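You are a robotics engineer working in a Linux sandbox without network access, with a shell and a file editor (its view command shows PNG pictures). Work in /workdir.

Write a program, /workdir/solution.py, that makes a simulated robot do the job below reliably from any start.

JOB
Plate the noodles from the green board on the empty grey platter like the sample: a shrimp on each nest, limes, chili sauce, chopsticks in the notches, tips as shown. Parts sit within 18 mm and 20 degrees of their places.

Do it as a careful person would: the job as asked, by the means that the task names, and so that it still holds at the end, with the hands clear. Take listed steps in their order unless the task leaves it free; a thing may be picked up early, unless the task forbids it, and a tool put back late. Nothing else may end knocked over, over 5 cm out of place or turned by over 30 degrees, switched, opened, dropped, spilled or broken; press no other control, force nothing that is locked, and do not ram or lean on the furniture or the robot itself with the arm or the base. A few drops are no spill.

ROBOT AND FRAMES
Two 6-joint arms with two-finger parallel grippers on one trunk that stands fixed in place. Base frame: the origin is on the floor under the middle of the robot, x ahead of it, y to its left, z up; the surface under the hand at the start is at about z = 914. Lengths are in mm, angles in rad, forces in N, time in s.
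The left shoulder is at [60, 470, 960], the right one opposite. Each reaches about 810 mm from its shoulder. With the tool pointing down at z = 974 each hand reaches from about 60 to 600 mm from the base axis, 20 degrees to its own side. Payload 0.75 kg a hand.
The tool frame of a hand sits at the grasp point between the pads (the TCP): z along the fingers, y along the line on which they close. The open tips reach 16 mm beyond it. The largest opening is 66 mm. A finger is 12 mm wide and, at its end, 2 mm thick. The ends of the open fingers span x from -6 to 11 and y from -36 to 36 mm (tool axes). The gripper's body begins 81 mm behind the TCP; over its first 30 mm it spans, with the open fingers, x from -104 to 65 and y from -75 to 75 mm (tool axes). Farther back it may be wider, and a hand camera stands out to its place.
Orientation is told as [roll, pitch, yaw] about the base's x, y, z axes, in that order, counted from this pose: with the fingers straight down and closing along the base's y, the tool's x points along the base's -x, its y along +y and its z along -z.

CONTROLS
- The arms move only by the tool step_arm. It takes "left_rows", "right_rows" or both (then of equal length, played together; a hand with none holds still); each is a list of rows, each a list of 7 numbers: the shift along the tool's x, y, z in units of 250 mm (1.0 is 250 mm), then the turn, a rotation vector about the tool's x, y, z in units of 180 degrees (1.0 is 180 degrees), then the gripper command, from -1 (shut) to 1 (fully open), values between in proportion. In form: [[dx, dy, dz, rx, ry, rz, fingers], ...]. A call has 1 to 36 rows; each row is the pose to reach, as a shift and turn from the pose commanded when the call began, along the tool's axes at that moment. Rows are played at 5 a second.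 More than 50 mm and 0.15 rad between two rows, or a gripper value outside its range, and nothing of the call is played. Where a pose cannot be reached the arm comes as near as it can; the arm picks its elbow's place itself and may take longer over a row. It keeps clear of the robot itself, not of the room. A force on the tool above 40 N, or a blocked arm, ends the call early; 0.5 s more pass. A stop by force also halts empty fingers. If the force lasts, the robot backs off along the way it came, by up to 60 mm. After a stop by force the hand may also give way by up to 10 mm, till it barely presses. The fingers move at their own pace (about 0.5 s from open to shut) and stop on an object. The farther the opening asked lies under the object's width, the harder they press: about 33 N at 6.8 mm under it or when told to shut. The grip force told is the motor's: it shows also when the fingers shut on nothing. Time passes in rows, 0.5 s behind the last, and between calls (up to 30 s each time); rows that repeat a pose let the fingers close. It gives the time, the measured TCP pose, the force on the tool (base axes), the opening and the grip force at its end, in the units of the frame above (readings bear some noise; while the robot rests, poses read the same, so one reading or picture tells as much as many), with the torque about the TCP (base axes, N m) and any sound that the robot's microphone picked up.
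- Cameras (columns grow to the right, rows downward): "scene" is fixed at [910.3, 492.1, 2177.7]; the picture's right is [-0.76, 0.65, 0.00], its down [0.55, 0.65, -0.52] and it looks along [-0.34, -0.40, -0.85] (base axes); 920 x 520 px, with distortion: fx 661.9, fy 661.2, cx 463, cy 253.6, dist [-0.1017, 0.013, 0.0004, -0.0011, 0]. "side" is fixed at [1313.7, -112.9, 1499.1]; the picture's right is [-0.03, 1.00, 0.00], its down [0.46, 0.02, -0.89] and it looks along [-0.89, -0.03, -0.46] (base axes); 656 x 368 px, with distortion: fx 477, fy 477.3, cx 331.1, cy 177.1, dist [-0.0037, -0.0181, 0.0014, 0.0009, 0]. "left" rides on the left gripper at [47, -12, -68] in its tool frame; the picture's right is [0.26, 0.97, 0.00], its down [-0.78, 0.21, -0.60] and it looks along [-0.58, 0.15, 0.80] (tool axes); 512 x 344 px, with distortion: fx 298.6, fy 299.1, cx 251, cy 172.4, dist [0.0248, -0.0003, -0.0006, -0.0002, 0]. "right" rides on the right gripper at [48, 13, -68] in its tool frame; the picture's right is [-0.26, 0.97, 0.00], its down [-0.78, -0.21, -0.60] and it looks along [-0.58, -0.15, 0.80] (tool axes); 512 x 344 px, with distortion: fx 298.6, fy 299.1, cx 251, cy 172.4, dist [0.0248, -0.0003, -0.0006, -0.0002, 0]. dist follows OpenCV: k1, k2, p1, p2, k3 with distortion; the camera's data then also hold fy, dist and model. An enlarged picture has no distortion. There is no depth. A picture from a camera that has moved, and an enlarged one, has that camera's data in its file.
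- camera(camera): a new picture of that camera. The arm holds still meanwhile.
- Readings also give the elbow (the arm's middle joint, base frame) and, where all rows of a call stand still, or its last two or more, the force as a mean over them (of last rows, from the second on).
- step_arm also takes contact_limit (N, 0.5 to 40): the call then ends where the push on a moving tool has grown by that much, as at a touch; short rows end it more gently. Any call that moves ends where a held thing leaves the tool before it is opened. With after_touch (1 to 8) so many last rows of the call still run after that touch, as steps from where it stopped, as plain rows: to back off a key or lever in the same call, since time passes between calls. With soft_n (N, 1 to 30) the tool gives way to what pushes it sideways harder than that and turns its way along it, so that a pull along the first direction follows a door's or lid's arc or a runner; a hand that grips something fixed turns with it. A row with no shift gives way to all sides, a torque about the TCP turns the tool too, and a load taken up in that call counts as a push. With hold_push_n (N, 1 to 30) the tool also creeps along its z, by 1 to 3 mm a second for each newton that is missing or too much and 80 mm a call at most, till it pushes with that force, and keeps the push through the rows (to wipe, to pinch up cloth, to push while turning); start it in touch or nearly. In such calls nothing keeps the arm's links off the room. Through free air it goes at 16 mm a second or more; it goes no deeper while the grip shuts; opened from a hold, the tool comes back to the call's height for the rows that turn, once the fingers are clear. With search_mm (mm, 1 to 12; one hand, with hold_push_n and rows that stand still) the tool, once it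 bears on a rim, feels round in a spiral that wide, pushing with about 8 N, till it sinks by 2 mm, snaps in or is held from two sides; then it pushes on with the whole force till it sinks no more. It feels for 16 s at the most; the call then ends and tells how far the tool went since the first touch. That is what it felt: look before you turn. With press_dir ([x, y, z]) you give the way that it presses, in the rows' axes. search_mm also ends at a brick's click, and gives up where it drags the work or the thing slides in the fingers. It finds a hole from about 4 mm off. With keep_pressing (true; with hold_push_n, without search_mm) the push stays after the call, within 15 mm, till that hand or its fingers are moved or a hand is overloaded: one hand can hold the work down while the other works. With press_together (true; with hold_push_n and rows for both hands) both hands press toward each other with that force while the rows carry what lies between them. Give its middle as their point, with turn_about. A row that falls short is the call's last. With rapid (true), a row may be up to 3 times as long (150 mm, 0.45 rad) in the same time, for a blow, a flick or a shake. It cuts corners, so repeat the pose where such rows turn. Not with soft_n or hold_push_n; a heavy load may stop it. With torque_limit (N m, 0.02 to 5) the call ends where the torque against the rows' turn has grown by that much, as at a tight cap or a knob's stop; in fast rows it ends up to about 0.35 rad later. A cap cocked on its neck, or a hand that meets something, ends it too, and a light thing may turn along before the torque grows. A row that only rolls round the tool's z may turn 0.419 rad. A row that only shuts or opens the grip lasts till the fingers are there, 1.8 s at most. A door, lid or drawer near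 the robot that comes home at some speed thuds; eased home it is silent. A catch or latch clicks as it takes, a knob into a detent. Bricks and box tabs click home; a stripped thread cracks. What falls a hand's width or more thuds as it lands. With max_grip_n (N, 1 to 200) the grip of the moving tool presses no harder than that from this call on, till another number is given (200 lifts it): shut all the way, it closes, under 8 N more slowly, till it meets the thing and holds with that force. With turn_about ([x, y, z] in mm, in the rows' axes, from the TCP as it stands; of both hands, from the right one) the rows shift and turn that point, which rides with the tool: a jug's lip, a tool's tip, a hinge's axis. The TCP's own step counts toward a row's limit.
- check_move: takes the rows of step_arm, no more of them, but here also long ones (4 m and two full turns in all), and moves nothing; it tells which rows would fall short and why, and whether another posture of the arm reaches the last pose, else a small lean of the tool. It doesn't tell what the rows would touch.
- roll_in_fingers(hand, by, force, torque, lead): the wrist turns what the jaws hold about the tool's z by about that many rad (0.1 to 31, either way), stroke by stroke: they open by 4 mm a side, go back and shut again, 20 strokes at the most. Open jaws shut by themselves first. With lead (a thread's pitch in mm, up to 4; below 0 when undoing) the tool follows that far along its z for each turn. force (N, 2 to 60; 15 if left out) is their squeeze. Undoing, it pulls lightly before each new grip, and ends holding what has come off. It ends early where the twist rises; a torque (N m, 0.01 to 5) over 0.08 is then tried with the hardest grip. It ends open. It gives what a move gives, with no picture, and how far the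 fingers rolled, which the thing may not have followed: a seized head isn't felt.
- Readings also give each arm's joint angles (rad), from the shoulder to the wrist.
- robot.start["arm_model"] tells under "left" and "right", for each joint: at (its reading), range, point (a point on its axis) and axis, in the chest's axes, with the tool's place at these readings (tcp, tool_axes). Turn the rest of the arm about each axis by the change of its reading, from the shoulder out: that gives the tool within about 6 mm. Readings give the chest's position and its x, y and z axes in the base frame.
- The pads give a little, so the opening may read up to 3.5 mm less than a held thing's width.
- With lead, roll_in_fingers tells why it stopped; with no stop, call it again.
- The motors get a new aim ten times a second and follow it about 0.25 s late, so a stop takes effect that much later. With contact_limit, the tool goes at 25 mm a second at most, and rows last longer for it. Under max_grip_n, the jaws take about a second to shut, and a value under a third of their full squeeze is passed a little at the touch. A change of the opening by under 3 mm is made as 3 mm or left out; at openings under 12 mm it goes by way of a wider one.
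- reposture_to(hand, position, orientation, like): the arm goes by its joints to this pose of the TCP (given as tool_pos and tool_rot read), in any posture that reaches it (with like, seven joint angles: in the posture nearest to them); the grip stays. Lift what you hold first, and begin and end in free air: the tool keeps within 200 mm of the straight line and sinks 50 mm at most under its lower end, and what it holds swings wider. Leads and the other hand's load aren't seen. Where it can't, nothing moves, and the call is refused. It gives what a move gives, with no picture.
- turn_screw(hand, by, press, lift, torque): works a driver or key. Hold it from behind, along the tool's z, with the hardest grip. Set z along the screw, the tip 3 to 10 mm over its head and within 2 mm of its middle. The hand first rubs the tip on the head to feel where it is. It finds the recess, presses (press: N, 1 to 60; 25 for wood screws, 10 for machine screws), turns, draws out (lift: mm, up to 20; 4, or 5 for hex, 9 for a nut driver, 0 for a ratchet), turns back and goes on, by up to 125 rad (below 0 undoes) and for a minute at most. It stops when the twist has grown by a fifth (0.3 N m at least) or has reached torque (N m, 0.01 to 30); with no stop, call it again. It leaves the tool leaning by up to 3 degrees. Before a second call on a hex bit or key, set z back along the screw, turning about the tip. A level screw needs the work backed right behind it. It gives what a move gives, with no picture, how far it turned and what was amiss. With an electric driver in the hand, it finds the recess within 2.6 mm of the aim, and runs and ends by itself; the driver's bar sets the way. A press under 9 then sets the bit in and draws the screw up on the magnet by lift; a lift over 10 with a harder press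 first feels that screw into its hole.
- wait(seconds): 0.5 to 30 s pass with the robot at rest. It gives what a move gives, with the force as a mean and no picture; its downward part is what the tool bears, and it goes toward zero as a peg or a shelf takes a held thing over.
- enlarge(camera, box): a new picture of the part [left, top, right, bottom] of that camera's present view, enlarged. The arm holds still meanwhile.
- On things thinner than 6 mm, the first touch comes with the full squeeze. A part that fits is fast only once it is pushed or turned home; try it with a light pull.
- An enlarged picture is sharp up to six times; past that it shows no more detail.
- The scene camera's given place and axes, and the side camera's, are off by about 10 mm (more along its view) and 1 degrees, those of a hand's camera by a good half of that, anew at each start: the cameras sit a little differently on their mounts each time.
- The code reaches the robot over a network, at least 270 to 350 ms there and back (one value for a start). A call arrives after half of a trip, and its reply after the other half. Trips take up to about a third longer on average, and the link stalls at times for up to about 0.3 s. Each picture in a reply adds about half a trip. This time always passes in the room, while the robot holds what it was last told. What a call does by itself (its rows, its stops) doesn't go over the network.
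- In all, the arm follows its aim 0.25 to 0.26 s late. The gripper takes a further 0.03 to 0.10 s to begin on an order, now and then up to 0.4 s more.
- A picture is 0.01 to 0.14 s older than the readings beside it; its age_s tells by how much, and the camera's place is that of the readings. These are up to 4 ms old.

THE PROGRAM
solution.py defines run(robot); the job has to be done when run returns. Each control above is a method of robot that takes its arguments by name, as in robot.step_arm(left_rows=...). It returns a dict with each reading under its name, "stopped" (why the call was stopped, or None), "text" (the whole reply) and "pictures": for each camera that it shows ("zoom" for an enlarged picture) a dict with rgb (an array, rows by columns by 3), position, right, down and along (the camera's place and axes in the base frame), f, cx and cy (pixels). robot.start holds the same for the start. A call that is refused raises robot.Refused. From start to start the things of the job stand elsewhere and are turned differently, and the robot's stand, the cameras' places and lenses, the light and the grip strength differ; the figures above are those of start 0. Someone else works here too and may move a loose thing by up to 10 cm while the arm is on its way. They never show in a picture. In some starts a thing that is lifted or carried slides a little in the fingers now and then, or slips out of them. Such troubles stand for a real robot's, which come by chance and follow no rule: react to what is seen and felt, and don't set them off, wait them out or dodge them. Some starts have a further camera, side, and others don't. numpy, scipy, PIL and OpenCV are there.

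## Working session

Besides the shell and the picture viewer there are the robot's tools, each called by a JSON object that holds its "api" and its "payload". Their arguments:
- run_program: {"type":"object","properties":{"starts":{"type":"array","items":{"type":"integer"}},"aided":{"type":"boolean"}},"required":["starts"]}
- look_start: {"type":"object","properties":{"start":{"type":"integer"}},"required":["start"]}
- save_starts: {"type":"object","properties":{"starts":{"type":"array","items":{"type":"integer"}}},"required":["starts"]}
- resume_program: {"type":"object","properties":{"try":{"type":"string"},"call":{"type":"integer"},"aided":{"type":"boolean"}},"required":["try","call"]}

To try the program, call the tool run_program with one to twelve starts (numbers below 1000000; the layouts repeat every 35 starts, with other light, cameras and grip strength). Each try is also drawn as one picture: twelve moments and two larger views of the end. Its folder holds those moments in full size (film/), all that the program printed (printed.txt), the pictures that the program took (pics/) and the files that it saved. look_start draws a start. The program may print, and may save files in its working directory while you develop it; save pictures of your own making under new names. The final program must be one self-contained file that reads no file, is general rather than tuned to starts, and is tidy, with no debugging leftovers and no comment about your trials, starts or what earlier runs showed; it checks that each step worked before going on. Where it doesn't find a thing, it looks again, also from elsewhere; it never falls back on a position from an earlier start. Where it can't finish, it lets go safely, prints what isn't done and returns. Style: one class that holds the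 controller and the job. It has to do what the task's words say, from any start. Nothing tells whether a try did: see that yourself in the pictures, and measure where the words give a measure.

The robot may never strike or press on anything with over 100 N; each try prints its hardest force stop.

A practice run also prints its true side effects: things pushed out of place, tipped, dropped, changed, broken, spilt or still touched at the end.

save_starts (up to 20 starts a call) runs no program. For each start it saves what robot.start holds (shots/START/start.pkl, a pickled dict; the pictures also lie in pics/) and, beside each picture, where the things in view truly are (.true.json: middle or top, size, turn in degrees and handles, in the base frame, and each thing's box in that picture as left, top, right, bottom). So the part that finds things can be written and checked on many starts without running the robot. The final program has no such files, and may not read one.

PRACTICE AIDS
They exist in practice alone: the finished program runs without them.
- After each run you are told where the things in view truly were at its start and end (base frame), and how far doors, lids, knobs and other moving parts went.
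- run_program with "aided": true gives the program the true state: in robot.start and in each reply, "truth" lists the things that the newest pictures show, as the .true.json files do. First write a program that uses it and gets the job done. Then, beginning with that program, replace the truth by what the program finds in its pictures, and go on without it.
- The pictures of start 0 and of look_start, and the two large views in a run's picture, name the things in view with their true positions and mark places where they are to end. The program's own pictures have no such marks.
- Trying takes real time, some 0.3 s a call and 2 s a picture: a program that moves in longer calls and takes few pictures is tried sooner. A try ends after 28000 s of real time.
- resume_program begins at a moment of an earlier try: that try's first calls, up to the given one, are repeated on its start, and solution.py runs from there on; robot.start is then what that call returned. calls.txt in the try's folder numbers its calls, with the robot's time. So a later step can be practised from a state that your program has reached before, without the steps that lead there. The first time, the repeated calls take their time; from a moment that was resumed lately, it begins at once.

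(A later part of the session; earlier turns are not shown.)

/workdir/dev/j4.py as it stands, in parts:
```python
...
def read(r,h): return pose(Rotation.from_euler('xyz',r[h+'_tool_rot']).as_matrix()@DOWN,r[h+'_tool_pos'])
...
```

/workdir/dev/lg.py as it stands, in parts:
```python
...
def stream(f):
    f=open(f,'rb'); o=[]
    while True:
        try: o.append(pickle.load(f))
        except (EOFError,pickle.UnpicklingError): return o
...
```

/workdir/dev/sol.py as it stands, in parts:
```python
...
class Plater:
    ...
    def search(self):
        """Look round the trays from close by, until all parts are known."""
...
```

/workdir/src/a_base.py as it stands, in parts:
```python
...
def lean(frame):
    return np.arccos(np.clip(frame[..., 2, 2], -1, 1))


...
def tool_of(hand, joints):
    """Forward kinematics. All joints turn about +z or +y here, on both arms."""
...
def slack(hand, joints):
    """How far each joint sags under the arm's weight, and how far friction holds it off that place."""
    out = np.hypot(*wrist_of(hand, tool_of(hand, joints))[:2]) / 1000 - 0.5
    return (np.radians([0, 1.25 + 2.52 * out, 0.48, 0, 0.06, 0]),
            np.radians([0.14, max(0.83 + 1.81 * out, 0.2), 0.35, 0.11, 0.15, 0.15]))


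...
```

```bash
cd /workdir && awk '/^\[133 /,/^\[192 /' runs/017_start12/dbg.txt | cut -c1-190 | head -90; tail -12 runs/017_start12/printed.txt | cut -c1-300
```

```text
[133 346s]   see scene p10 b10 
[133 346s] PLACES xxx-------- missing [] real 332s
[133 346s] MOVE shrimp left final cost 1.8 [426.5 460.  923.3] lean 26 -> [504.  -24.7 957.6] err [-0.8 -0.1 -0.7] yaw 4 tilt 26/34
[133 346s]   grip w45.0 tilt 13 at [423.4 462.3 939.7]
[134 355s]    move l 36 to [412.6 459.7 986.4] err [-1.3 -1.2  0.8] 0.5 F [-0.4, 0.0, 2.5] w 57.2 0.0   
[135 355s]   see left b10  
        upd shrimp [427.1 459.9 923.6] by 0.6/11 m0.77 e0.56 err [-0.1  0.1 -0.4] yaw 12 tilt 32/34
[135 355s]   grip w41.0 tilt 17 at [420.4 461.  941.3]
[136 357s]    move l 8 to [409.8 459.7 975.7] err [-0.7 -0.9 -1. ] 0.2 F [4.2, -0.5, 0.5] w 53.2 0.0   
[137 359s]    move l 6 to [420.4 461.  941.3] err [-0.8  1.4  0.8] 0.3 F [0.2, -0.3, 1.2] w 53.2 0.1   
[138 360s]    move l 6 to [420.4 461.  941.3] err [-0.3  1.   0.1] 0.2 F [-3.4, -0.2, -1.5] w 53.2 0.0   
[139 362s]    fingers 0 -> 41.8 4.2 
[140 364s]    move l 3 to [420.3 462.1 950.5] err [-0.1  0.  -1.5] 0.3 F [0.2, 0.6, -2.8] w 41.8 4.3   
[141 365s]    fingers 0 -> 41.8 4.2 
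[142 373s]    move l 24 to [500.5 -14.  987.4] err [ 1.9  5.3 -0.6] 1.4 F [-0.8, 0.6, 0.6] w 24.4 0.1 stopped in row 30 (left hand): the held thing left the tool; the comma  
[143 374s]    fingers 0 -> 2.0 0.0 
[144 375s]    fingers 0 -> 0.0 26.3 
[145 377s]    fingers 52.8 -> 52.8 0.1 
[146 379s]    move l 10 to [ 484.4   18.4 1024.7] err [-1.2 -0.8 15.2] 1.5 F [5.3, -4.7, 0.9] w 52.8 0.1   
[147 379s]   see left p8 
[148 386s]    move l 42 to [ 250.  700. 1140.] err [ 0.5 -0.4  0.3] 0.3 F [3.0, 2.8, 2.1] w 52.8 0.1   
[149 386s]   see scene p9 b10  
        NEW shrimp [468.5  60.3 921.6] m0.84 e0.30 err [ 4.7 -4.3  1.6] yaw 157 tilt 0/172
[150 386s]   see scene p10 b10 
[150 386s] PLACES xxx-------- missing [] real 370s
[150 386s] MOVE shrimp left final cost 2.1 [403.8 308.9 931.6] lean 0 -> [504.  -24.9 957.6] err [0.2 1.1 0.6] yaw -1 tilt 0/0
[150 386s]   grip w45.0 tilt 32 at [406.6 314.6 944.2]
[151 400s]    move l 36 to [414.8 338.7 984.9] err [-3.   0.9 -2.5] 0.3 F [0.8, -0.3, 2.1] w 56.8 0.1   
[152 400s]   see left p3 b7 WRONG 
        upd shrimp [403.2 309.9 931.6] by 1.1/1 m0.88 e0.78 err [-0.4  2.   0.6] yaw -3 tilt 0/0 
        upd shrimp [463.9  68.8 921.6] by 9.5/30 m0.73 e0.51 err [0.1 4.1 1.6] yaw -173 tilt 0/172
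[152 400s]   grip w45.0 tilt 32 at [406.2 315.5 944.2]
[153 403s]    move l 8 to [412.8 333.4 974.7] err [-0.9  1.6 -1.1] 0.4 F [0.4, -0.2, 1.4] w 56.8 0.1   
[154 405s]    move l 6 to [406.2 315.5 944.2] err [-0.9  0.2 -1.3] 0.3 F [0.4, -0.1, 2.6] w 56.8 0.1   
[155 406s]    move l 6 to [406.2 315.5 944.2] err [ 0.6 -0.3  0.8] 0.5 F [2.6, -0.6, -1.0] w 56.8 0.2   
[156 408s]    fingers 0 -> 42.2 4.9 
[157 410s]    move l 3 to [406.4 314.6 955.1] err [-0.9 -0.3 -2.1] 0.2 F [0.9, 0.0, -2.4] w 42.2 4.5   
[158 411s]    fingers 0 -> 42.2 4.1 
[159 418s]    move l 24 to [501.6 -19.7 986.1] err [-3.4 -1.8 -0.4] 0.7 F [-6.0, 7.5, -2.7] w 42.2 4.7   
[160 418s]   held shrimp shift(tool) [-0.3  0.3  1. ] turn [-5.5  0.8 -5.1] m0.31 e0.49 err [-2.3  0.1 -0.8] yaw 4 tilt 2/1
[160 418s]   see left p7 
[161 420s]    move l 6 to [502.2 -18.5 978.6] err [ 0.7  0.8 -0.6] 0.4 F [8.1, -7.9, 0.7] w 42.2 4.5   
[162 422s]    move l 3 to [502.2 -18.5 971.6] err [0.9 0.6 0.7] 0.2 F [7.4, -6.5, 1.2] w 42.2 4.2   
[163 423s]    fingers 53.2 -> 53.2 0.1 
[164 425s]    move l 10 to [ 489.5    5.4 1012.4] err [ 1.3 -0.9 -0.1] 0.3 F [5.8, -7.0, 0.7] w 53.2 0.1   
[165 425s]   see left p7  
        upd shrimp [506.  -22.9 957.6] by 1.6/7 m0.73 e0.60 err [-1.8  1.5  0.6] yaw -4 tilt 0/0
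[166 433s]    move l 42 to [ 250.  700. 1140.] err [0.5 0.6 0.4] 0.2 F [2.1, 3.2, 2.6] w 53.2 0.0   
[167 433s]   see scene p9 b10  
        upd shrimp [467.8  61.2 921.6] by 8.5/31 m0.83 e0.24 err [ 3.9 -3.4  1.6] yaw 156 tilt 0/172
[168 433s]   see scene p10 b10 
[168 433s] PLACES xxxx------- missing [] real 415s
[168 433s] MOVE shrimp left final cost 2.4 [404.2 204.2 931.6] lean 0 -> [441.2 -50.4 957.6] err [1.9 0.3 0.6] yaw 1 tilt 0/0
[168 433s]   grip w43.0 tilt 32 at [414.5 210.1 941.2]
[169 444s]    move l 36 to [436.6 222.7 981.9] err [-0.7  0.7 -0.1] 0.5 F [-5.9, 2.1, -1.6] w 56.1 0.0   
[170 444s]   see left   
        upd shrimp [403.3 205.  931.6] by 1.3/0 m0.88 e0.95 err [0.9 1.1 0.6] yaw 1 tilt 0/0
[170 444s]   grip w43.0 tilt 32 at [413.6 210.9 941.2]
[171 446s]    move l 8 to [430.2 220.3 971.7] err [-1.   0.4  1.4] 0.2 F [7.5, -3.1, 1.2] w 56.1 0.1   
[172 448s]    move l 6 to [413.6 210.9 941.2] err [-0.9  0.3  1.7] 0.3 F [5.5, -2.5, -0.1] w 56.1 0.1   
[173 450s]    move l 6 to [413.6 210.9 941.2] err [ 0.5 -0.7 -1.6] 0.3 F [-4.8, 2.0, 0.7] w 56.1 0.2   
[174 450s]    move l 6 to [413.6 210.9 941.2] err [ 0.9 -0.4 -1.1] 0.1 F [0.4, -0.7, -2.0] w 56.1 0.1   
[175 453s]    fingers 0 -> 42.0 2.7 
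[176 455s]    move l 3 to [414.1 210.2 952.3] err [-0.9  0.5 -0.7] 0.5 F [-0.5, -0.8, -2.8] w 42.0 2.7   
[177 456s]    fingers 0 -> 42.0 2.5 
[178 461s]    move l 24 to [430.4 -45.2 983.3] err [ -0.6 194.  -23.3] 155.4 F [-4.3, 3.0, -1.5] w 26.4 0.1 stopped in row 22 (left hand): the held thing left the tool; the comma  
[179 463s]    fingers 0 -> 0.0 0.0 
[180 464s]    fingers 0 -> 0.0 0.6 
[181 466s]    fingers 53.0 -> 53.0 0.0 
[182 468s]    move l 10 to [ 416.6  159.5 1004.4] err [10.9 -7.8  7.5] 6.1 F [3.1, -3.2, -1.2] w 53.0 0.0   
[183 468s]   see left p9 b9  
        upd lime [408.4 150.3 934.4] by 7.6/9 m0.95 e0.96 err [-0.1 -0.6  0.4] yaw -0 tilt 0/0 
        upd shrimp [464.7  67.  921.6] by 6.5/3 m0.70 e0.35 err [0.5 2.3 1.6] yaw 153 tilt 0/172 
        NEW shrimp [433.9 176.6 931.6] m0.94 e0.96 err [ 0.4 -1.2  0.6] yaw 0 tilt 0/0
[184 476s]    move l 42 to [ 250.  700. 1140.] err [ 2.3 -1.   6.7] 1.5 F [2.9, 3.8, 3.0] w 53.0 0.0   
[185 478s]    move l 42 to [ 250.  700. 1140.] err [-0.4 -0.5  1.2] 0.5 F [2.8, 3.3, 2.9] w 53.0 0.0   
[186 478s]   see scene p9 b10  
        upd shrimp [467.9  61.3 921.6] by 6.6/3 m0.83 e0.25 err [ 3.9 -3.6  1.6] yaw 156 tilt 0/172
[187 478s]   see scene p10 b10 
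[187 478s] PLACES xxxx------- missing [] real 457s
[187 478s] MOVE shrimp left final cost 3.6 [434.3 176.5 931.6] lean 0 -> [441.3 -50.3 957.6] err [ 0.8 -1.6  0.6] yaw -2 tilt 0/0
[187 478s]   grip w41.0 tilt 25 at [432.  168.1 947.1]
[188 490s]    move l 36 to [432.2 148.1 990.8] err [-3.7 -2.6  0.8] 0.7 F [-6.9, 6.6, -2.1] w 53.0 0.0   
[189 490s]   see left b10  
        upd shrimp [433.5 177.1 931.6] by 0.9/2 m0.74 e0.85 err [-0.1 -0.9  0.6] yaw -0 tilt 0/0
[189 490s]   grip None
[189 490s] PICK FAILED
[190 498s]    move l 42 to [ 250.  700. 1140.] err [-1.1  0.3  2.5] 0.3 F [3.6, 3.4, 3.4] w 53.0 0.1   
[191 498s]   see scene p9 b10 
[192 498s]   see scene p10 b10 
empty: ['shrimp', 'lime']
```

View /workdir/runs/017_start12/film.png

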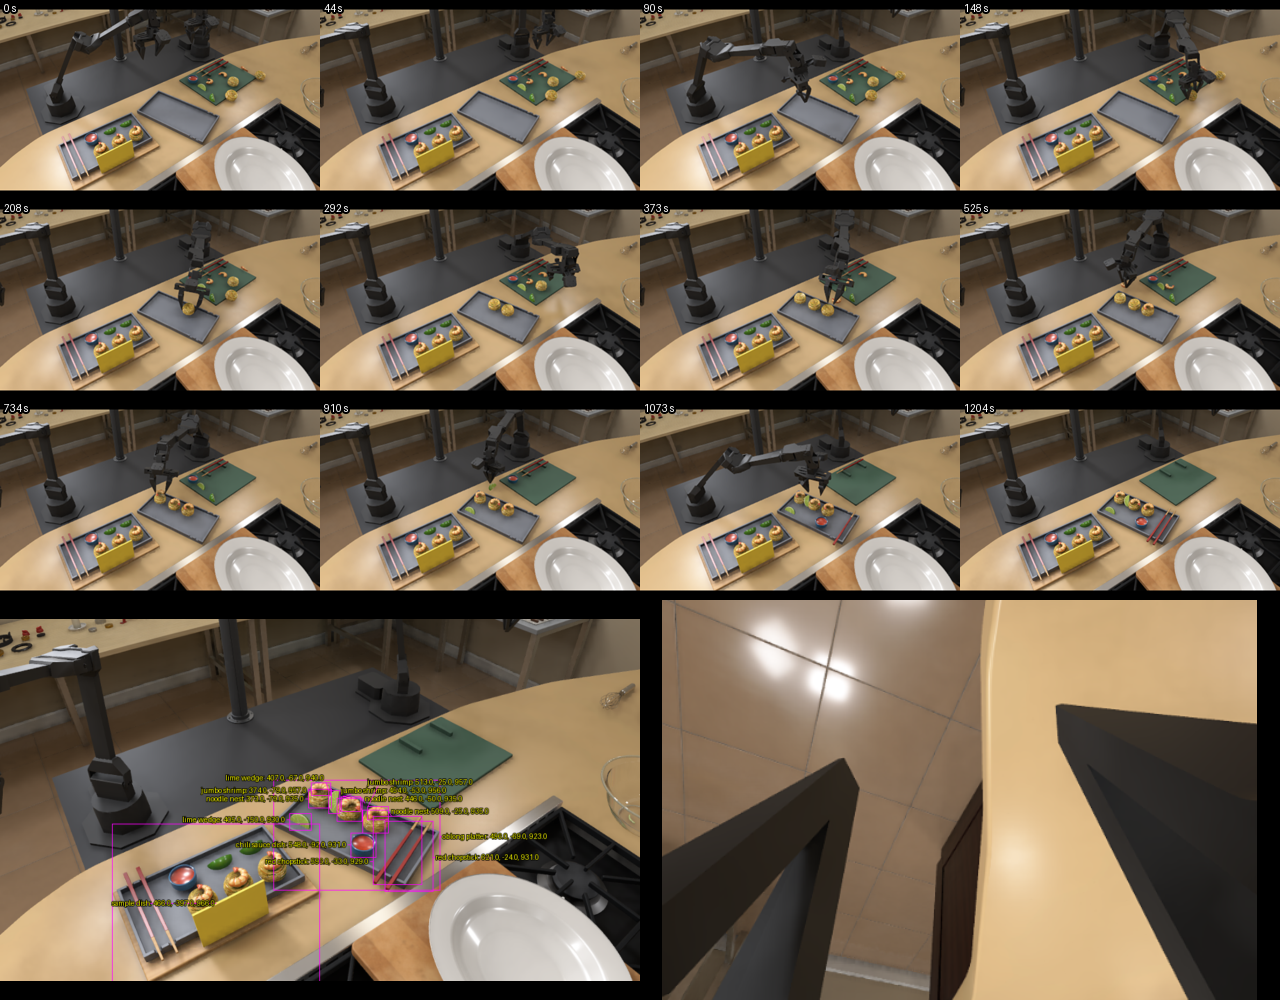

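```bash
cd /workdir/dev && cat lg.py && cat > y1.py <<'E'
import sys; from sol import *; from lg import stream
np.set_printoptions(linewidth=220,suppress=True,precision=1)
run=sys.argv[1]
M={m['n']:m for m in stream(f'/workdir/runs/{run}/moves.pkl')}
for n in map(int,sys.argv[2:]):
    m=M[n]; h=m['hand']; print(n,h,'start',tool_of(h,m['q0'])[:3,3],np.degrees(m['q0']),'end',tool_of(h,m['q1'])[:3,3],np.degrees(m['q1']))
    for i,a in enumerate(m['aims']):
        s,b=slack(h,a); T=tool_of(h,a+s)
        if i%3==0: print('  ',i+1,T[:3,3],round(180-np.degrees(lean(T))),np.degrees(a))
E
python3 y1.py 017_start12 142 178; grep -E '^ *(142|178)\b' ../runs/017_start12/calls.txt | cut -c1-300; ls ../runs/017_start12/film
```

```text
import pickle,sys
import numpy as np
def stream(f):
    f=open(f,'rb'); o=[]
    while True:
        try: o.append(pickle.load(f))
        except (EOFError,pickle.UnpicklingError): return o
if __name__=='__main__':
    L=stream(sys.argv[1]+'/log.pkl')
    for n in map(int,sys.argv[2:]):
        name,k,r=L[n]; print(n,name,{a:(len(b) if isinstance(b,list) else b) for a,b in k.items()}); print(r['text'][:1500])
142 left start [425.1 460.5 950.5] [ -2.6  -5.4 119.7   2.6  48.2 -59.3] end [508.4  -9.2 989.3] [-44.2  36.7  58.4 -12.8  44.6  21. ]
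   1 [426.4 459.5 963.5] 18 [ -2.6  -7.2 117.9   2.4  49.9 -59. ]
   4 [450.3 435.2 962.1] 22 [ -6.5  -4.4 115.9   4.   45.5 -57. ]
   7 [480.8 394.3 964. ] 28 [-12.   -0.9 113.1   6.1  38.8 -53.3]
   10 [506.3 348.6 970.8] 33 [-17.    2.5 109.3   7.5  33.9 -47.8]
   13 [525.8 298.7 976.1] 38 [-21.6   6.4 104.9   7.3  29.8 -40.2]
   16 [539.3 246.  980.2] 41 [-25.9  10.6  99.6   5.1  27.2 -29.9]
   19 [545.3 191.2 982.3] 43 [-30.   15.2  93.3   0.7  26.9 -17.3]
   22 [544.8 134.5 983.8] 44 [-33.9  20.2  85.6  -4.5  28.7  -4.1]
   25 [536.6  77.2 984.1] 44 [-37.9  25.7  76.4  -9.   33.1   7.8]
   28 [520.7  20.4 983.3] 42 [-42.   32.1  65.  -11.8  39.9  17.2]
   31 [505.8 -16.7 982.2] 41 [-44.7  37.1  55.8 -12.9  46.   22. ]
178 left start [420.2 207.4 952.7] [-24.3  30.1  73.1 -27.3  95.2 -58.2] end [435.  145.5 957.9] [-41.   54.6  24.5   0.5 123.9   0.3]
   1 [421.3 207.5 968.9] 32 [-24.2  27.7  71.3 -27.4  96.5 -58.9]
   4 [423.  200.  964.7] 33 [-25.9  32.4  64.3 -25.7 102.4 -55.1]
   7 [426.8 190.1 967.9] 33 [-28.2  37.9  53.9 -23.  110.2 -48.8]
   10 [430.7 179.9 968.9] 33 [-30.7  44.4  41.7 -20.1 118.6 -41.8]
   13 [445.1 159.  960.8] 29 [-33.4  53.7  24.  -16.9 124.4 -34.3]
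   16 [440.1 153.6 956.7] 26 [-36.2  53.8  23.9 -10.9 124.4 -22.3]
   19 [436.4 149.6 954.2] 24 [-39.1  53.8  23.9  -4.  124.4  -9.5]
   22 [433.5 146.2 954.1] 24 [-42.   53.8  23.9   3.2 124.4   4. ]
   25 [429.4 143.5 970.7] 25 [-44.9  51.8  24.6  10.3 124.4  17.5]
   28 [425.7 138.5 957.7] 29 [-47.7  53.8  24.7  16.7 124.4  30.7]
   31 [423.7 129.2 957.3] 31 [-50.3  54.1  24.8  21.9 123.1  42.9]
   34 [430.5 110.4 951.1] 31 [-52.7  54.6  24.9  25.9 117.8  54.2]
   37 [436.9  89.2 966.6] 30 [-54.8  52.8  25.1  28.7 112.1  64.9]
   40 [441.6  67.8 972.8] 30 [-56.6  52.1  25.3  30.5 106.6  75.5]
   43 [445.3  45.1 979.6] 30 [-58.   51.4  25.5  31.1 101.   85.8]
   46 [447.1  21.8 986.2] 31 [-58.9  50.7  25.7  30.3  95.3  95.8]
   49 [446.8   0.8 993.4] 31 [-59.6  48.9  27.9  28.7  89.1 105.3]
   52 [442.6 -15.4 991.4] 31 [-59.9  44.7  36.4  26.4  79.8 113.2]
   55 [437.6 -31.7 987.2] 32 [-59.9  42.4  41.7  23.4  72.1 122.2]
   58 [434.2 -46.5 990.7] 32 [-59.5  41.4  43.   19.2  67.4 133. ]
142 372.6 s step_arm
178 461.4 s step_arm
00_0s.png
01_44s.png
02_90s.png
03_148s.png
04_208s.png
05_292s.png
06_373s.png
07_525s.png
08_734s.png
09_910s.png
10_1073s.png
11_1204s.png
```

```bash
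cd /workdir && python3 -c "
import cv2
a=cv2.imread('runs/017_start12/film/06_373s.png'); b=cv2.imread('runs/017_start12/film/11_1204s.png'); print(a.shape)
h,w=a.shape[:2]; f=lambda a:cv2.resize(a[int(.3*h):int(.85*h),int(.35*w):int(.75*w)],None,fx=2.4,fy=2.4,interpolation=cv2.INTER_CUBIC)
cv2.imwrite('dev/a.png',cv2.hconcat([f(a),f(b)]))"; awk '/^\[258 /,/^\[270 /' runs/017_start12/dbg.txt | cut -c1-170 | grep -v upd;  awk '/^\[350 /,/^\[379 /' runs/017_start12/dbg.txt | cut -c1-170 | grep -v -e upd -e see; cd dev; python3 y1.py 017_start12 268 359 377 | cut -c1-100
```

```text
(400, 640, 3)
[258 660s]   see scene p10 b10 
[258 660s] PLACES xxxxx------ missing [] real 639s
[258 660s] MOVE shrimp left relay cost 3.4 [433.  176.  931.6] lean 0 -> [300.    0.  921.6] err [ 0.7 -1.4  0.6] yaw -4 tilt 0/0
[258 660s]   grip w41.0 tilt 8 at [430.9 174.  943.1]
[259 672s]    move l 36 to [432.5 180.5 990.7] err [-1.2 -0.6 -1.2] 0.3 F [-4.2, 3.0, -1.2] w 53.5 0.1   
[260 672s]   see left b10  
[260 672s]   grip w41.0 tilt 8 at [430.7 174.5 943.1]
[261 674s]    move l 8 to [431.5 179.4 978.8] err [0.8 0.1 1.7] 0.3 F [5.5, -4.5, 1.4] w 53.5 0.2   
[262 676s]    move l 6 to [430.7 174.5 943.1] err [1.9 1.3 1.3] 0.4 F [-0.1, -0.4, 2.3] w 53.5 0.0   
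[263 677s]    move l 6 to [430.7 174.5 943.1] err [ 0.2  1.  -1.7] 0.2 F [1.8, -1.9, 1.5] w 53.5 0.1   
[264 678s]    move l 6 to [430.7 174.5 943.1] err [ 0.3  0.  -1. ] 0.2 F [-3.6, 3.0, -1.0] w 53.5 0.0   
[265 680s]    fingers 0 -> 41.1 2.2 
[266 682s]    move l 3 to [431.2 174.4 952.1] err [-0.9  0.3 -1. ] 0.1 F [0.4, -0.5, -2.2] w 41.1 2.2   
[267 683s]    fingers 0 -> 41.1 2.5 
[268 692s]    move l 24 to [301.7   2.  947.1] err [56.1 47.7  1.9] 59.6 F [1.8, -2.9, 1.6] w 12.3 0.0 stopped in row 34 (left hand): the held thing left the tool; the co
[269 693s]    fingers 0 -> 0.0 26.2 
[270 694s]    fingers 0 -> 0.0 25.4 
[350 885s] PLACES xxxxxx-x--- missing [] real 845s
[350 885s] MOVE lime left relay cost 2.9 [499.8 127.6 934.4] lean 0 -> [300.   30.  924.4] err [ 0.6 -0.2  0.4] yaw -0 tilt 0/0
[350 885s]   grip w21.5 tilt 10 at [498.7 125.1 944.1]
[351 896s]    move l 36 to [490.3 125.2 991.3] err [-3.7 -1.2  1.5] 0.4 F [-5.8, 4.3, -2.0] w 32.1 0.1   
[352 896s]   grip w21.5 tilt 10 at [498.4 125.4 944.1]
[353 898s]    move l 8 to [492.2 125.5 979.5] err [1.4 2.9 1.7] 0.3 F [0.0, 0.0, 1.1] w 32.1 0.0   
[354 900s]    move l 6 to [498.4 125.4 946.1] err [ 0.5 -0.7  0.2] 0.2 F [1.2, -1.4, 1.7] w 32.1 0.0   
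[355 901s]    move l 3 to [498.4 125.4 941.6] err [ 0.9 -0.4  1.3] 0.1 F [5.7, -5.8, 2.0] w 32.1 0.1   
[356 903s]    fingers 0 -> 20.7 4.9 
[357 905s]    move l 3 to [499.1 126.3 952.4] err [ 0.3 -0.1 -2. ] 0.1 F [0.7, -0.3, -3.1] w 20.7 5.0   
[358 906s]    fingers 0 -> 20.7 4.9 
[359 910s]    move l 24 to [298.6  29.1 948.4] err [ 1.7 -1.1  0.7] 0.2 F [1.3, -2.2, -2.2] w 0.0 12.9 stopped in row 16 (left hand): the held thing left the tool; the co
[360 912s]    fingers 0 -> 0.0 12.3 
[361 913s]    fingers 0 -> 0.0 12.1 
[362 914s]    fingers 31.7 -> 31.9 0.0 
[363 917s]    move l 10 to [293.8  34.3 998.5] err [ 1.  -1.6  8.1] 1.5 F [1.3, -0.6, -3.1] w 31.9 0.1   
        NEW lime [310.8  33.  924.4] m0.82 e0.93 err [-0.3  0.7  0.4] yaw -0 tilt 0/0
[365 925s]    move l 42 to [ 250.  700. 1140.] err [-1.5 -1.   4.9] 0.4 F [2.5, 2.9, 2.2] w 31.9 0.1   
[367 925s] PLACES xxxxxx-x--- missing [] real 879s
[367 925s] MOVE lime right final cost 0.1 [311.4  31.5 924.4] lean 0 -> [ 467.6 -123.5  930.4] err [ 0.4 -1.   0.4] yaw 2 tilt 0/0
[367 925s]   grip w21.5 tilt 6 at [308.   33.3 933.2]
[369 938s]    move r 36 to [303.2  31.6 980.9] err [-0.1  0.5  0.4] 0.5 F [-3.1, -7.9, -2.7] w 33.9 0.0   
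[370 938s]   grip w21.5 tilt 6 at [308.1  34.  933.2]
[371 940s]    move r 8 to [304.6  32.9 969. ] err [-0.8 -0.9 -0.3] 0.2 F [0.6, 2.9, 1.6] w 33.9 0.0   
[372 942s]    move r 6 to [308.1  34.  935.2] err [-0.3 -0.2  0.7] 0.1 F [0.1, 1.5, 1.8] w 33.9 0.1   
[373 943s]    move r 3 to [308.1  34.  930.7] err [-0.2 -0.4  0.4] 0.3 F [1.8, 3.2, 8.9] w 34.1 0.7   
[374 946s]    fingers 0 -> 21.3 6.0 
[375 947s]    move r 3 to [306.6  33.6 939.5] err [-0.4 -0.  -0.1] 0.1 F [0.6, 0.9, -2.2] w 21.3 6.3   
[376 948s]    fingers 0 -> 21.3 6.9 
[377 953s]    move r 24 to [ 469.3 -118.7  954. ] err [-30.8  38.6  32.2] 21.6 F [-3.3, -3.2, -1.6] w 0.0 14.0 stopped in row 15 (right hand): the held thing left the too
[378 954s]    fingers 0 -> 0.0 13.9 
[379 956s]    fingers 0 -> 0.0 13.6 
268 left start [436.2 171.8 952.7] [ -34.8   22.5   80.    -9.    73.1 -119. ] end [362.4  46.2 948.
   1 [436.6 170.8 969. ] 10 [ -34.9   20.2   78.1   -8.9   74.5 -119.4]
   4 [433.  161.1 971.7] 10 [ -35.8   22.5   73.9   -9.4   78.9 -112.2]
   7 [427.8 148.2 971.4] 10 [ -37.3   24.5   70.7   -9.7   81.6 -101.5]
   10 [422.  135.4 971.1] 10 [-38.8  26.6  67.3  -9.7  84.4 -91. ]
   13 [416.2 123.5 970.7] 9 [-40.5  28.7  63.8  -9.2  87.2 -80.6]
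   16 [409.4 111.1 969.8] 9 [-42.3  30.9  60.3  -8.7  90.  -70.3]
   19 [402.   99.  965.1] 9 [-44.2  33.   57.5  -8.   91.9 -60. ]
   22 [394.1  87.1 959.1] 9 [-46.1  35.1  55.   -7.1  93.4 -49.8]
   25 [385.7  75.5 953.1] 9 [-48.1  36.9  52.8  -6.   94.7 -39.5]
   28 [376.8  64.2 947.1] 8 [-50.2  38.6  50.8  -4.7  95.6 -29.3]
   31 [367.3  53.2 943.4] 8 [-52.3  40.1  48.9  -3.4  96.6 -19.2]
   34 [357.4  42.5 942.7] 8 [-54.4  41.3  46.8  -2.   97.7  -9.1]
   37 [347.   32.2 942. ] 8 [-56.5  42.1  45.3  -0.6  98.3   1. ]
   40 [336.2  22.2 941.3] 7 [-58.6  42.7  44.4   0.8  98.4  11.1]
   43 [325.4  11.7 940.5] 7 [-60.7  42.9  44.1   2.1  97.6  21.1]
   46 [312.7   4.2 953.6] 6 [-62.7  41.   45.1   3.3  96.7  31.1]
   49 [304.7  -1.6 953.2] 6 [-64.1  40.7  45.6   4.   95.8  37.7]
359 left start [504.6 124.2 951. ] [-39.6  37.8  54.6   5.1  78.4  -8.6] end [304.2  25.4 949.6] [-6
   1 [505.4 124.  965.5] 11 [-39.6  35.6  53.1   5.   79.1  -8.4]
   4 [472.3  99.4 961.3] 11 [-43.5  33.1  58.2   4.5  76.6  -5.1]
   7 [423.2  69.2 961. ] 11 [-49.2  29.6  64.4   3.8  73.5  -0.1]
   10 [371.6  46.1 956.5] 11 [-54.8  26.2  71.    3.   70.    4.8]
   13 [318.5  30.2 954.7] 12 [-60.4  22.8  77.    2.2  67.2   9.9]
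   16 [300.6  26.6 953.9] 12 [-62.2  21.7  78.9   1.9  66.3  11.6]
377 right start [304.6  43.7 942.1] [ 65.4  41.5  49.4  -2.5  81.8 -41.9] end [441.6 -71.1 987. ] [4
   1 [306.4  43.7 960.1] 9 [ 65.3  39.4  47.1  -2.6  83.4 -42.2]
   4 [331.4  28.2 967.2] 7 [ 62.5  41.6  41.5  -3.2  89.2 -33.4]
   7 [367.    2.8 983.9] 6 [ 58.4  42.7  36.1  -3.8  94.7 -20.5]
   10 [400.1 -25.3 989.4] 5 [54.1 43.5 33.5 -4.2 97.9 -7.6]
   13 [430.6 -55.9 989.7] 5 [49.7 44.  32.6 -4.3 99.7  5.5]
   16 [456.5 -89.3 999.9] 4 [ 45.2  42.   34.2  -3.8 100.   18.6]
   19 [ 473.2 -111.8  971.7] 3 [42.1 40.4 42.6 -3.3 94.1 27.9]
```

View /workdir/dev/a.png

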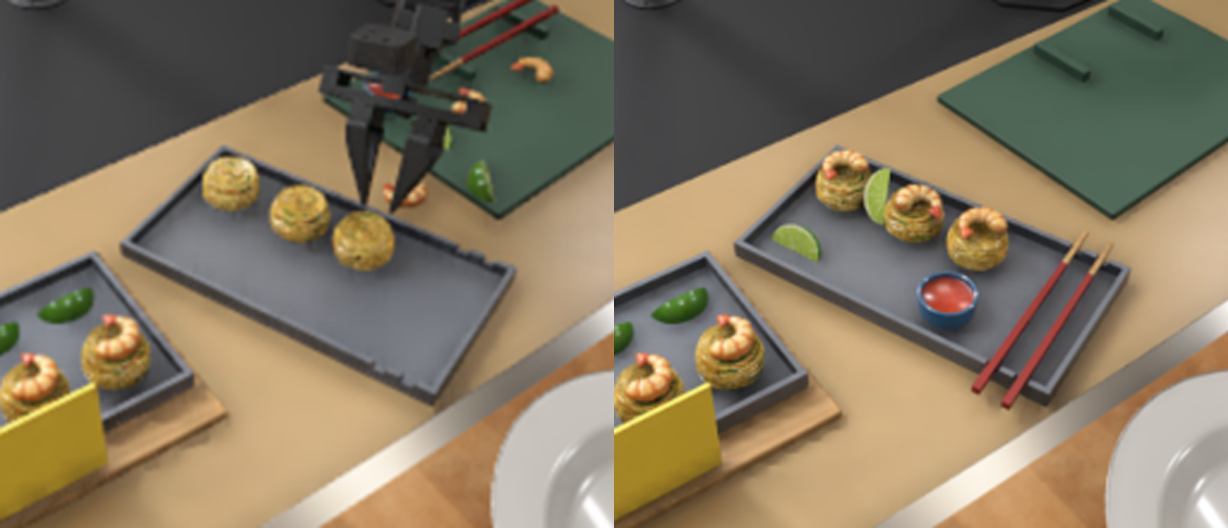

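```bash
cd /workdir && for s in 12 0 4 7; do echo == $s; grep -h ' held [a-z]* shift' runs/017_start$s/dbg.txt | sed 's/shift(tool)//; s/err.*//' | cut -c1-90 | awk '{printf "%s | ",$0; if(NR%2==0)print ""}'; echo; done | tr -s ' '; cat dev/x1.py; python3 - <<'E'
import re
for s in(0,4,7,12):
    L=open(f'/workdir/runs/017_start{s}/dbg.txt').read().split('\n'); k=None;o=[];first=False
    for l in L:
        if ' MOVE ' in l: k=l.split()[3][:2]; first=True
        m=re.search(r'fingers 0 -> ([\d.]+) ([\d.]+)',l)
        if m and first: o.append(f'{k}{m[2]}'); first=False
    print(s,' '.join(o))
E
```

```text
== 12
[53 156s] held nest [-0.9 1.3 1.1] turn [ 0.4 -2.2 2.2] m0.88 e0.76 | [75 205s] held nest [-1. 0.5 -0.2] turn [-1.4 -2.3 0.2] m0.79 e0.89 | 
[97 256s] held nest [-0.9 -0.3 -0.2] turn [-3.8 4.6 -4.8] m0.58 e0.88 | [125 329s] held nest [-1.9 -1.5 2.1] turn [ 0.9 -3.5 2.1] m0.89 e0.75 | 
[160 418s] held shrimp [-0.3 0.3 1. ] turn [-5.5 0.8 -5.1] m0.31 e0.49 | [201 525s] held shrimp [ 1.9 -0.9 1. ] turn [ 5. -30.8 2.2] m0.38 e0.33 | 
[223 585s] held shrimp [-1.5 0.1 1.1] turn [-1. 2.8 -2.1] m0.53 e0.22 | [245 635s] held shrimp [ 0.4 -1.6 4.8] turn [-14.6 -9. 7.6] m0.17 e0.45 | 
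[247 638s] held shrimp [ 1.8 -1.8 0. ] turn [ 6.4 -23. 4. ] m0.33 e0.19 | [249 642s] held shrimp [-0.7 1.8 1.9] turn [-3.1 -6.8 9.3] m0.43 e0.32 | 
[285 731s] held shrimp [-0.3 2.3 2.7] turn [ 2.3 -0.6 2.8] m0.48 e0.55 | [305 776s] held lime [-0.9 1.1 0.7] turn [1.8 0.9 3.4] m0.79 e0.89 | 
[341 863s] held lime [-0.1 0.7 0.9] turn [ 0.2 -1.7 -1.6] m0.83 e0.97 | [397 1000s] held dish [ 0.9 -0.3 0.1] turn [6.6 0. 9.2] m0.92 e0.98 | 
[416 1045s] held stick [1.2 2.7 3.3] turn [ 1.4 -3.1 1.2] m0.52 e0.90 | [446 1127s] held stick [0.7 2.6 0.4] turn [ 1.8 -5.4 1.6] m0.57 e0.67 | 
[465 1168s] held stick [5. 4.6 0.1] turn [ 4.2 -1.6 3.7] m0.96 e0.20 | 
== 0
[50 147s] held nest [-0.6 1.1 1.3] turn [ 1. -1. -1.9] m0.93 e0.94 | [69 191s] held nest [0.8 0.5 2.5] turn [ 3.7 -5.1 -8.9] m0.90 e0.96 | 
[71 194s] held nest [-0. -0.1 0.1] turn [-0.9 0.9 -3.5] m0.91 e0.96 | [89 234s] held nest [-1.3 0.3 0.8] turn [-3.1 -2.2 -7.5] m0.86 e0.85 | 
[108 276s] held nest [-0.7 1.2 1.3] turn [ 2. -1.2 4.8] m0.94 e0.99 | [126 316s] held nest [ 1.5 -0.2 0.6] turn [-7.4 -8.8 -1.8] m0.84 e0.57 | 
[128 322s] held nest [-1. 0.4 1.9] turn [4.4 5.8 0. ] m0.89 e0.88 | [130 327s] held nest [-0.1 0.1 -0.8] turn [ 4.6 5.1 -1. ] m0.91 e0.79 | 
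[147 367s] held shrimp [-1. 0.4 2.5] turn [-0.8 -0.3 2.1] m0.80 e0.81 | [167 411s] held shrimp [ 0. -0.3 2.5] turn [ 0.4 5.4 -2.9] m0.93 e0.48 | 
[189 460s] held shrimp [ 1.4 -0.4 2. ] turn [-1.8 -3.7 3.2] m0.84 e0.57 | [208 510s] held shrimp [-1.3 -0. 1.1] turn [-1.5 5.3 -3.9] m0.51 e0.68 | 
[244 588s] held lime [-0. -1.3 0.3] turn [-10.7 4.6 -5.1] m0.80 e0.93 | [485 1252s] held lime [-2.2 -3. 4.6] turn [ 4.9 10.1 0.5] m0.95 e0.96 | 
[589 1517s] held dish [ 0.2 -0.1 0.7] turn [-0.3 0. -2.3] m0.87 e0.98 | [608 1566s] held stick [-0.6 -0.6 0.2] turn [ 0. 0.1 -0.3] m0.82 e0.77 | 
[628 1612s] held stick [ 0.2 0.5 -0.4] turn [0.1 2.1 0.3] m0.74 e0.46 | [647 1651s] held stick [-0.2 -1.1 0.1] turn [-0. -0.1 0.2] m0.85 e0.59 | 
[665 1695s] held stick [-0.2 0.2 0.1] turn [ 0. 0. -0.2] m0.93 e0.00 | 
== 4
[54 151s] held nest [-0.3 1.4 -0.5] turn [-3.5 -0.9 -4.3] m0.91 e0.84 | [74 195s] held nest [-0.2 -0.2 0.7] turn [-0.4 -5.3 2.3] m0.92 e0.88 | 
[92 235s] held nest [-0.4 0.8 3. ] turn [ 0. -4.4 -10.4] m0.93 e0.80 | [113 280s] held nest [-0.2 0.4 0.3] turn [ 0.9 -3.1 3.6] m0.86 e0.91 | 
[130 319s] held nest [-0.7 1.2 3.3] turn [ 0.4 -1.7 -2.9] m0.89 e0.87 | [150 362s] held nest [-0. -0.3 0.7] turn [-0.4 -3.4 -0.4] m0.95 e0.76 | 
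[170 405s] held shrimp [-0.3 0.2 1.6] turn [ 3.5 0.7 -1.4] m0.83 e0.54 | [187 446s] held shrimp [-3. 0.9 2.3] turn [ 1. 0.3 -1.5] m0.77 e0.64 | 
[207 489s] held shrimp [-0.8 0.3 3.9] turn [-7.4 1.5 0.2] m0.83 e0.40 | [226 534s] held shrimp [-0.2 -0.2 0.2] turn [-15.7 1.3 -6.4] m0.67 e0.25 | 
[248 595s] held shrimp [ 1.4 3.5 -2.8] turn [-4.7 0.5 4.2] m0.48 e0.54 | [265 636s] held shrimp [0.3 1. 2.8] turn [1.8 4. 0.4] m0.89 e0.61 | 
[285 680s] held shrimp [-0.3 -1.9 0.9] turn [-8. -1.1 3. ] m0.75 e0.55 | [305 724s] held lime [-1.1 0.1 0.1] turn [-3.7 1.3 -2.6] m0.99 e1.00 | 
[324 768s] held lime [ 0.4 -0.6 1. ] turn [-1. -6.3 1.4] m0.89 e0.93 | [343 812s] held dish [-0.6 0.6 -1.5] turn [2.3 0.3 5.2] m0.86 e0.95 | 
[362 859s] held stick [ 0.8 0.1 -0.1] turn [0. 0.4 0.2] m0.85 e0.77 | [382 902s] held stick [ 1.7 -0.5 1.6] turn [ 0.1 -1.7 -0.3] m0.49 e0.60 | 
[402 947s] held stick [ 0.1 -1.2 0.1] turn [-0. 0.5 -0. ] m0.84 e0.73 | [423 992s] held stick [-0.3 0.2 -2. ] turn [0. 0.6 0.3] m0.55 e0.53 | 

== 7
[50 144s] held nest [-1.3 0.9 0.7] turn [ 8.7 -3.9 11.7] m0.82 e0.88 | [67 184s] held nest [-0.9 1.5 2. ] turn [-1.1 -2.3 1.1] m0.88 e0.85 | 
[86 226s] held nest [0.8 0.5 1.7] turn [-4.2 2.8 -0.7] m0.78 e0.25 | [106 274s] held shrimp [ 2. -3.1 2. ] turn [-2.5 5.2 3. ] m0.66 e0.35 | 
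[125 318s] held shrimp [ 1.4 -0.9 0.2] turn [ 0.8 -5.9 4.1] m0.75 e0.59 | [143 366s] held shrimp [ 0.2 1.8 -4.6] turn [-3.5 2.9 6.5] m0.63 e0.54 | 
[163 416s] held shrimp [-0.6 0.3 0.7] turn [ 2.6 0.2 -0.1] m0.85 e0.68 | [182 467s] held lime [-1. -3.1 1.3] turn [0.6 1.9 1.8] m0.81 e0.87 | 
[205 523s] held lime [-0.7 0.5 2.8] turn [2.4 2.7 1.6] m0.96 e0.98 | [227 586s] held lime [-0.4 -1.2 1.1] turn [-1.3 -0.5 -1.2] m0.88 e0.90 | 
[248 636s] held dish [-0.7 1.5 -0.5] turn [ 0.3 0.9 -1.5] m0.80 e0.58 | [268 682s] held dish [0.2 0.6 1. ] turn [ 0.1 0.7 -1.1] m0.92 e0.98 | 
[286 727s] held stick [ 0.2 -0.1 0.3] turn [ 0. -0.7 0. ] m0.84 e0.56 | [306 778s] held stick [-0.4 1.7 0.4] turn [0. 0.9 0.1] m0.88 e0.58 | 
[324 822s] held stick [ 0.9 0.2 -0.2] turn [-0. -0.6 0.2] m0.84 e0.53 | [344 869s] held stick [0.4 1.1 0.1] turn [-0.1 0.2 -0.2] m0.88 e0.64 | 

from harness import *
def trial(s,hand,kind,near,site,bearing,sway,tilt,clear,opening,force,flips=(0,np.pi),pre=None,pace=8):
    def get():
        c=[t for t in s.things if t.kind==kind and np.linalg.norm(t.pose[:2,3]-near)<70]
        return c[0] if c else None
    if not get(): s.survey()
    th=s.focus=get()
    def grip():
        T=[]
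        for flip in flips:
            ax=about(Z,np.radians(bearing))@about(X,np.radians(sway))@about(Y,np.radians(tilt))@DOWN@about(Z,flip)
            base=pose(about(Z,heading(th.pose)),th.pose[:3,3])
            t=base@pose(ax,site)@pose(position=-TIP); p=fingers_at(t,opening); d=(p[:,2]-height_at(s.ground,p)).min()-clear
            T.append(shifted(t,-d*Z))
        return min(T,key=lambda t:abs(s.joints_for(hand,t)[5]))
    s.grip[hand]=2*opening/OPEN-1
    for k in range(2):
        if np.linalg.norm(difference(s.tool(hand),grip()@pose(position=-48*Z))*(1,1,1,60,60,60))>8 or not hasattr(s,'looked'):
            s.travel(hand,grip()@pose(position=-48*Z)); s.look(hand); s.looked=1
            if not get(): s.survey()
            th=s.focus=get()
    g=grip(); home=th.pose.copy()
    s.move(hand,[g@pose(position=-36*Z)],8); s.settle(hand,g,6,1.0)
    p=fingers_at(s.tool(hand),opening); c=(p[:,2]-height_at(s.ground,p)).min(); e=(inverse(home)@s.tool(hand))[:3,3]-(inverse(home)@g)[:3,3]
    ws=[s.set_fingers(hand,0,max_grip_n=pre)] if pre else []
    ws+=[s.set_fingers(hand,0,max_grip_n=force)]; T0=s.tool(hand); f=s.readings[hand+'_finger_force']
    s.things=[t for t in s.things if t is not th]; s.held=th; th.in_hand=ih=inverse(T0)@th.pose
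    ok=s.move(hand,[shifted(T0,8*Z),shifted(T0,30*Z)],pace); ws+=[s.readings[hand+'_gripper_width']]
    if ok and ws[-1]>3: ok=s.move(hand,[shifted(T0,(0,15,30)),shifted(T0,(0,-15,30)),shifted(T0,(0,15,30))]+[shifted(T0,(0,0,30))]*12,24); ws.append(s.readings[hand+'_gripper_width'])
    res='LOST'
    if ok and ws[-1]>3:
        s.look(hand); d=difference(ih,th.in_hand); res=f'ok turn {np.round(np.degrees(d[3:]))} '+s.cmp(th).split('yaw')[-1]
        back=np.append(near-home[:2,3],0); back*=min(1,15/np.linalg.norm(back)); home=shifted(home,back)
        s.move(hand,[shifted(T0,back+9*Z),shifted(T0,back+6*Z),shifted(T0,back+1.5*Z)],6)
    say('TRIAL',f'y{site[1]:.1f} b{bearing} sw{sway} ti{tilt} xd{np.sign((inverse(home)@T0)[int(bearing>45),0]):.0f} cl{c:.1f} e{e[1]:.1f} F{force} w',*ws,res[:4] if res=='LOST' else 'ok t'+res.split('/')[-1])
    th.pose=home; th.spread=POSE_SPREAD; s.things.append(th); s.held=None
    s.set_fingers(hand,opening); s.move(hand,[s.tool(hand)@pose(position=-48*Z)],10); s.look(hand)
0 ne2.7 ne5.1 ne3.9 ne3.0 ne3.9 sh4.3 sh4.2 sh4.1 sh2.7 li6.9 li6.5 li5.9 li4.4 li5.5 li4.3 li5.5 li6.1 li3.6 li3.8 li5.7 li8.1 li4.0 li3.9 li5.5 li5.5 li0.0 li3.5 li5.2 di10.0 st28.8 st30.9 st28.4 st28.3
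4 ne5.9 ne3.9 ne3.6 ne3.1 ne3.3 ne3.4 sh2.4 sh3.7 sh4.5 sh5.2 sh2.3 sh4.0 sh3.7 li5.1 li4.3 di9.7 st26.1 st29.3 st29.7 st29.6
7 ne3.6 ne4.5 ne4.2 sh2.9 sh2.9 sh3.7 sh3.4 li6.3 li5.2 li7.1 di9.3 di9.9 st30.9 st32.8 st31.0 st29.3
12 ne5.8 ne4.4 ne3.9 ne4.2 sh4.2 sh4.9 sh2.7 sh4.0 sh3.6 sh3.7 sh2.2 sh3.8 li5.2 li6.3 li7.1 li4.9 li6.0 di9.3 st28.8 st29.2 st22.6
```

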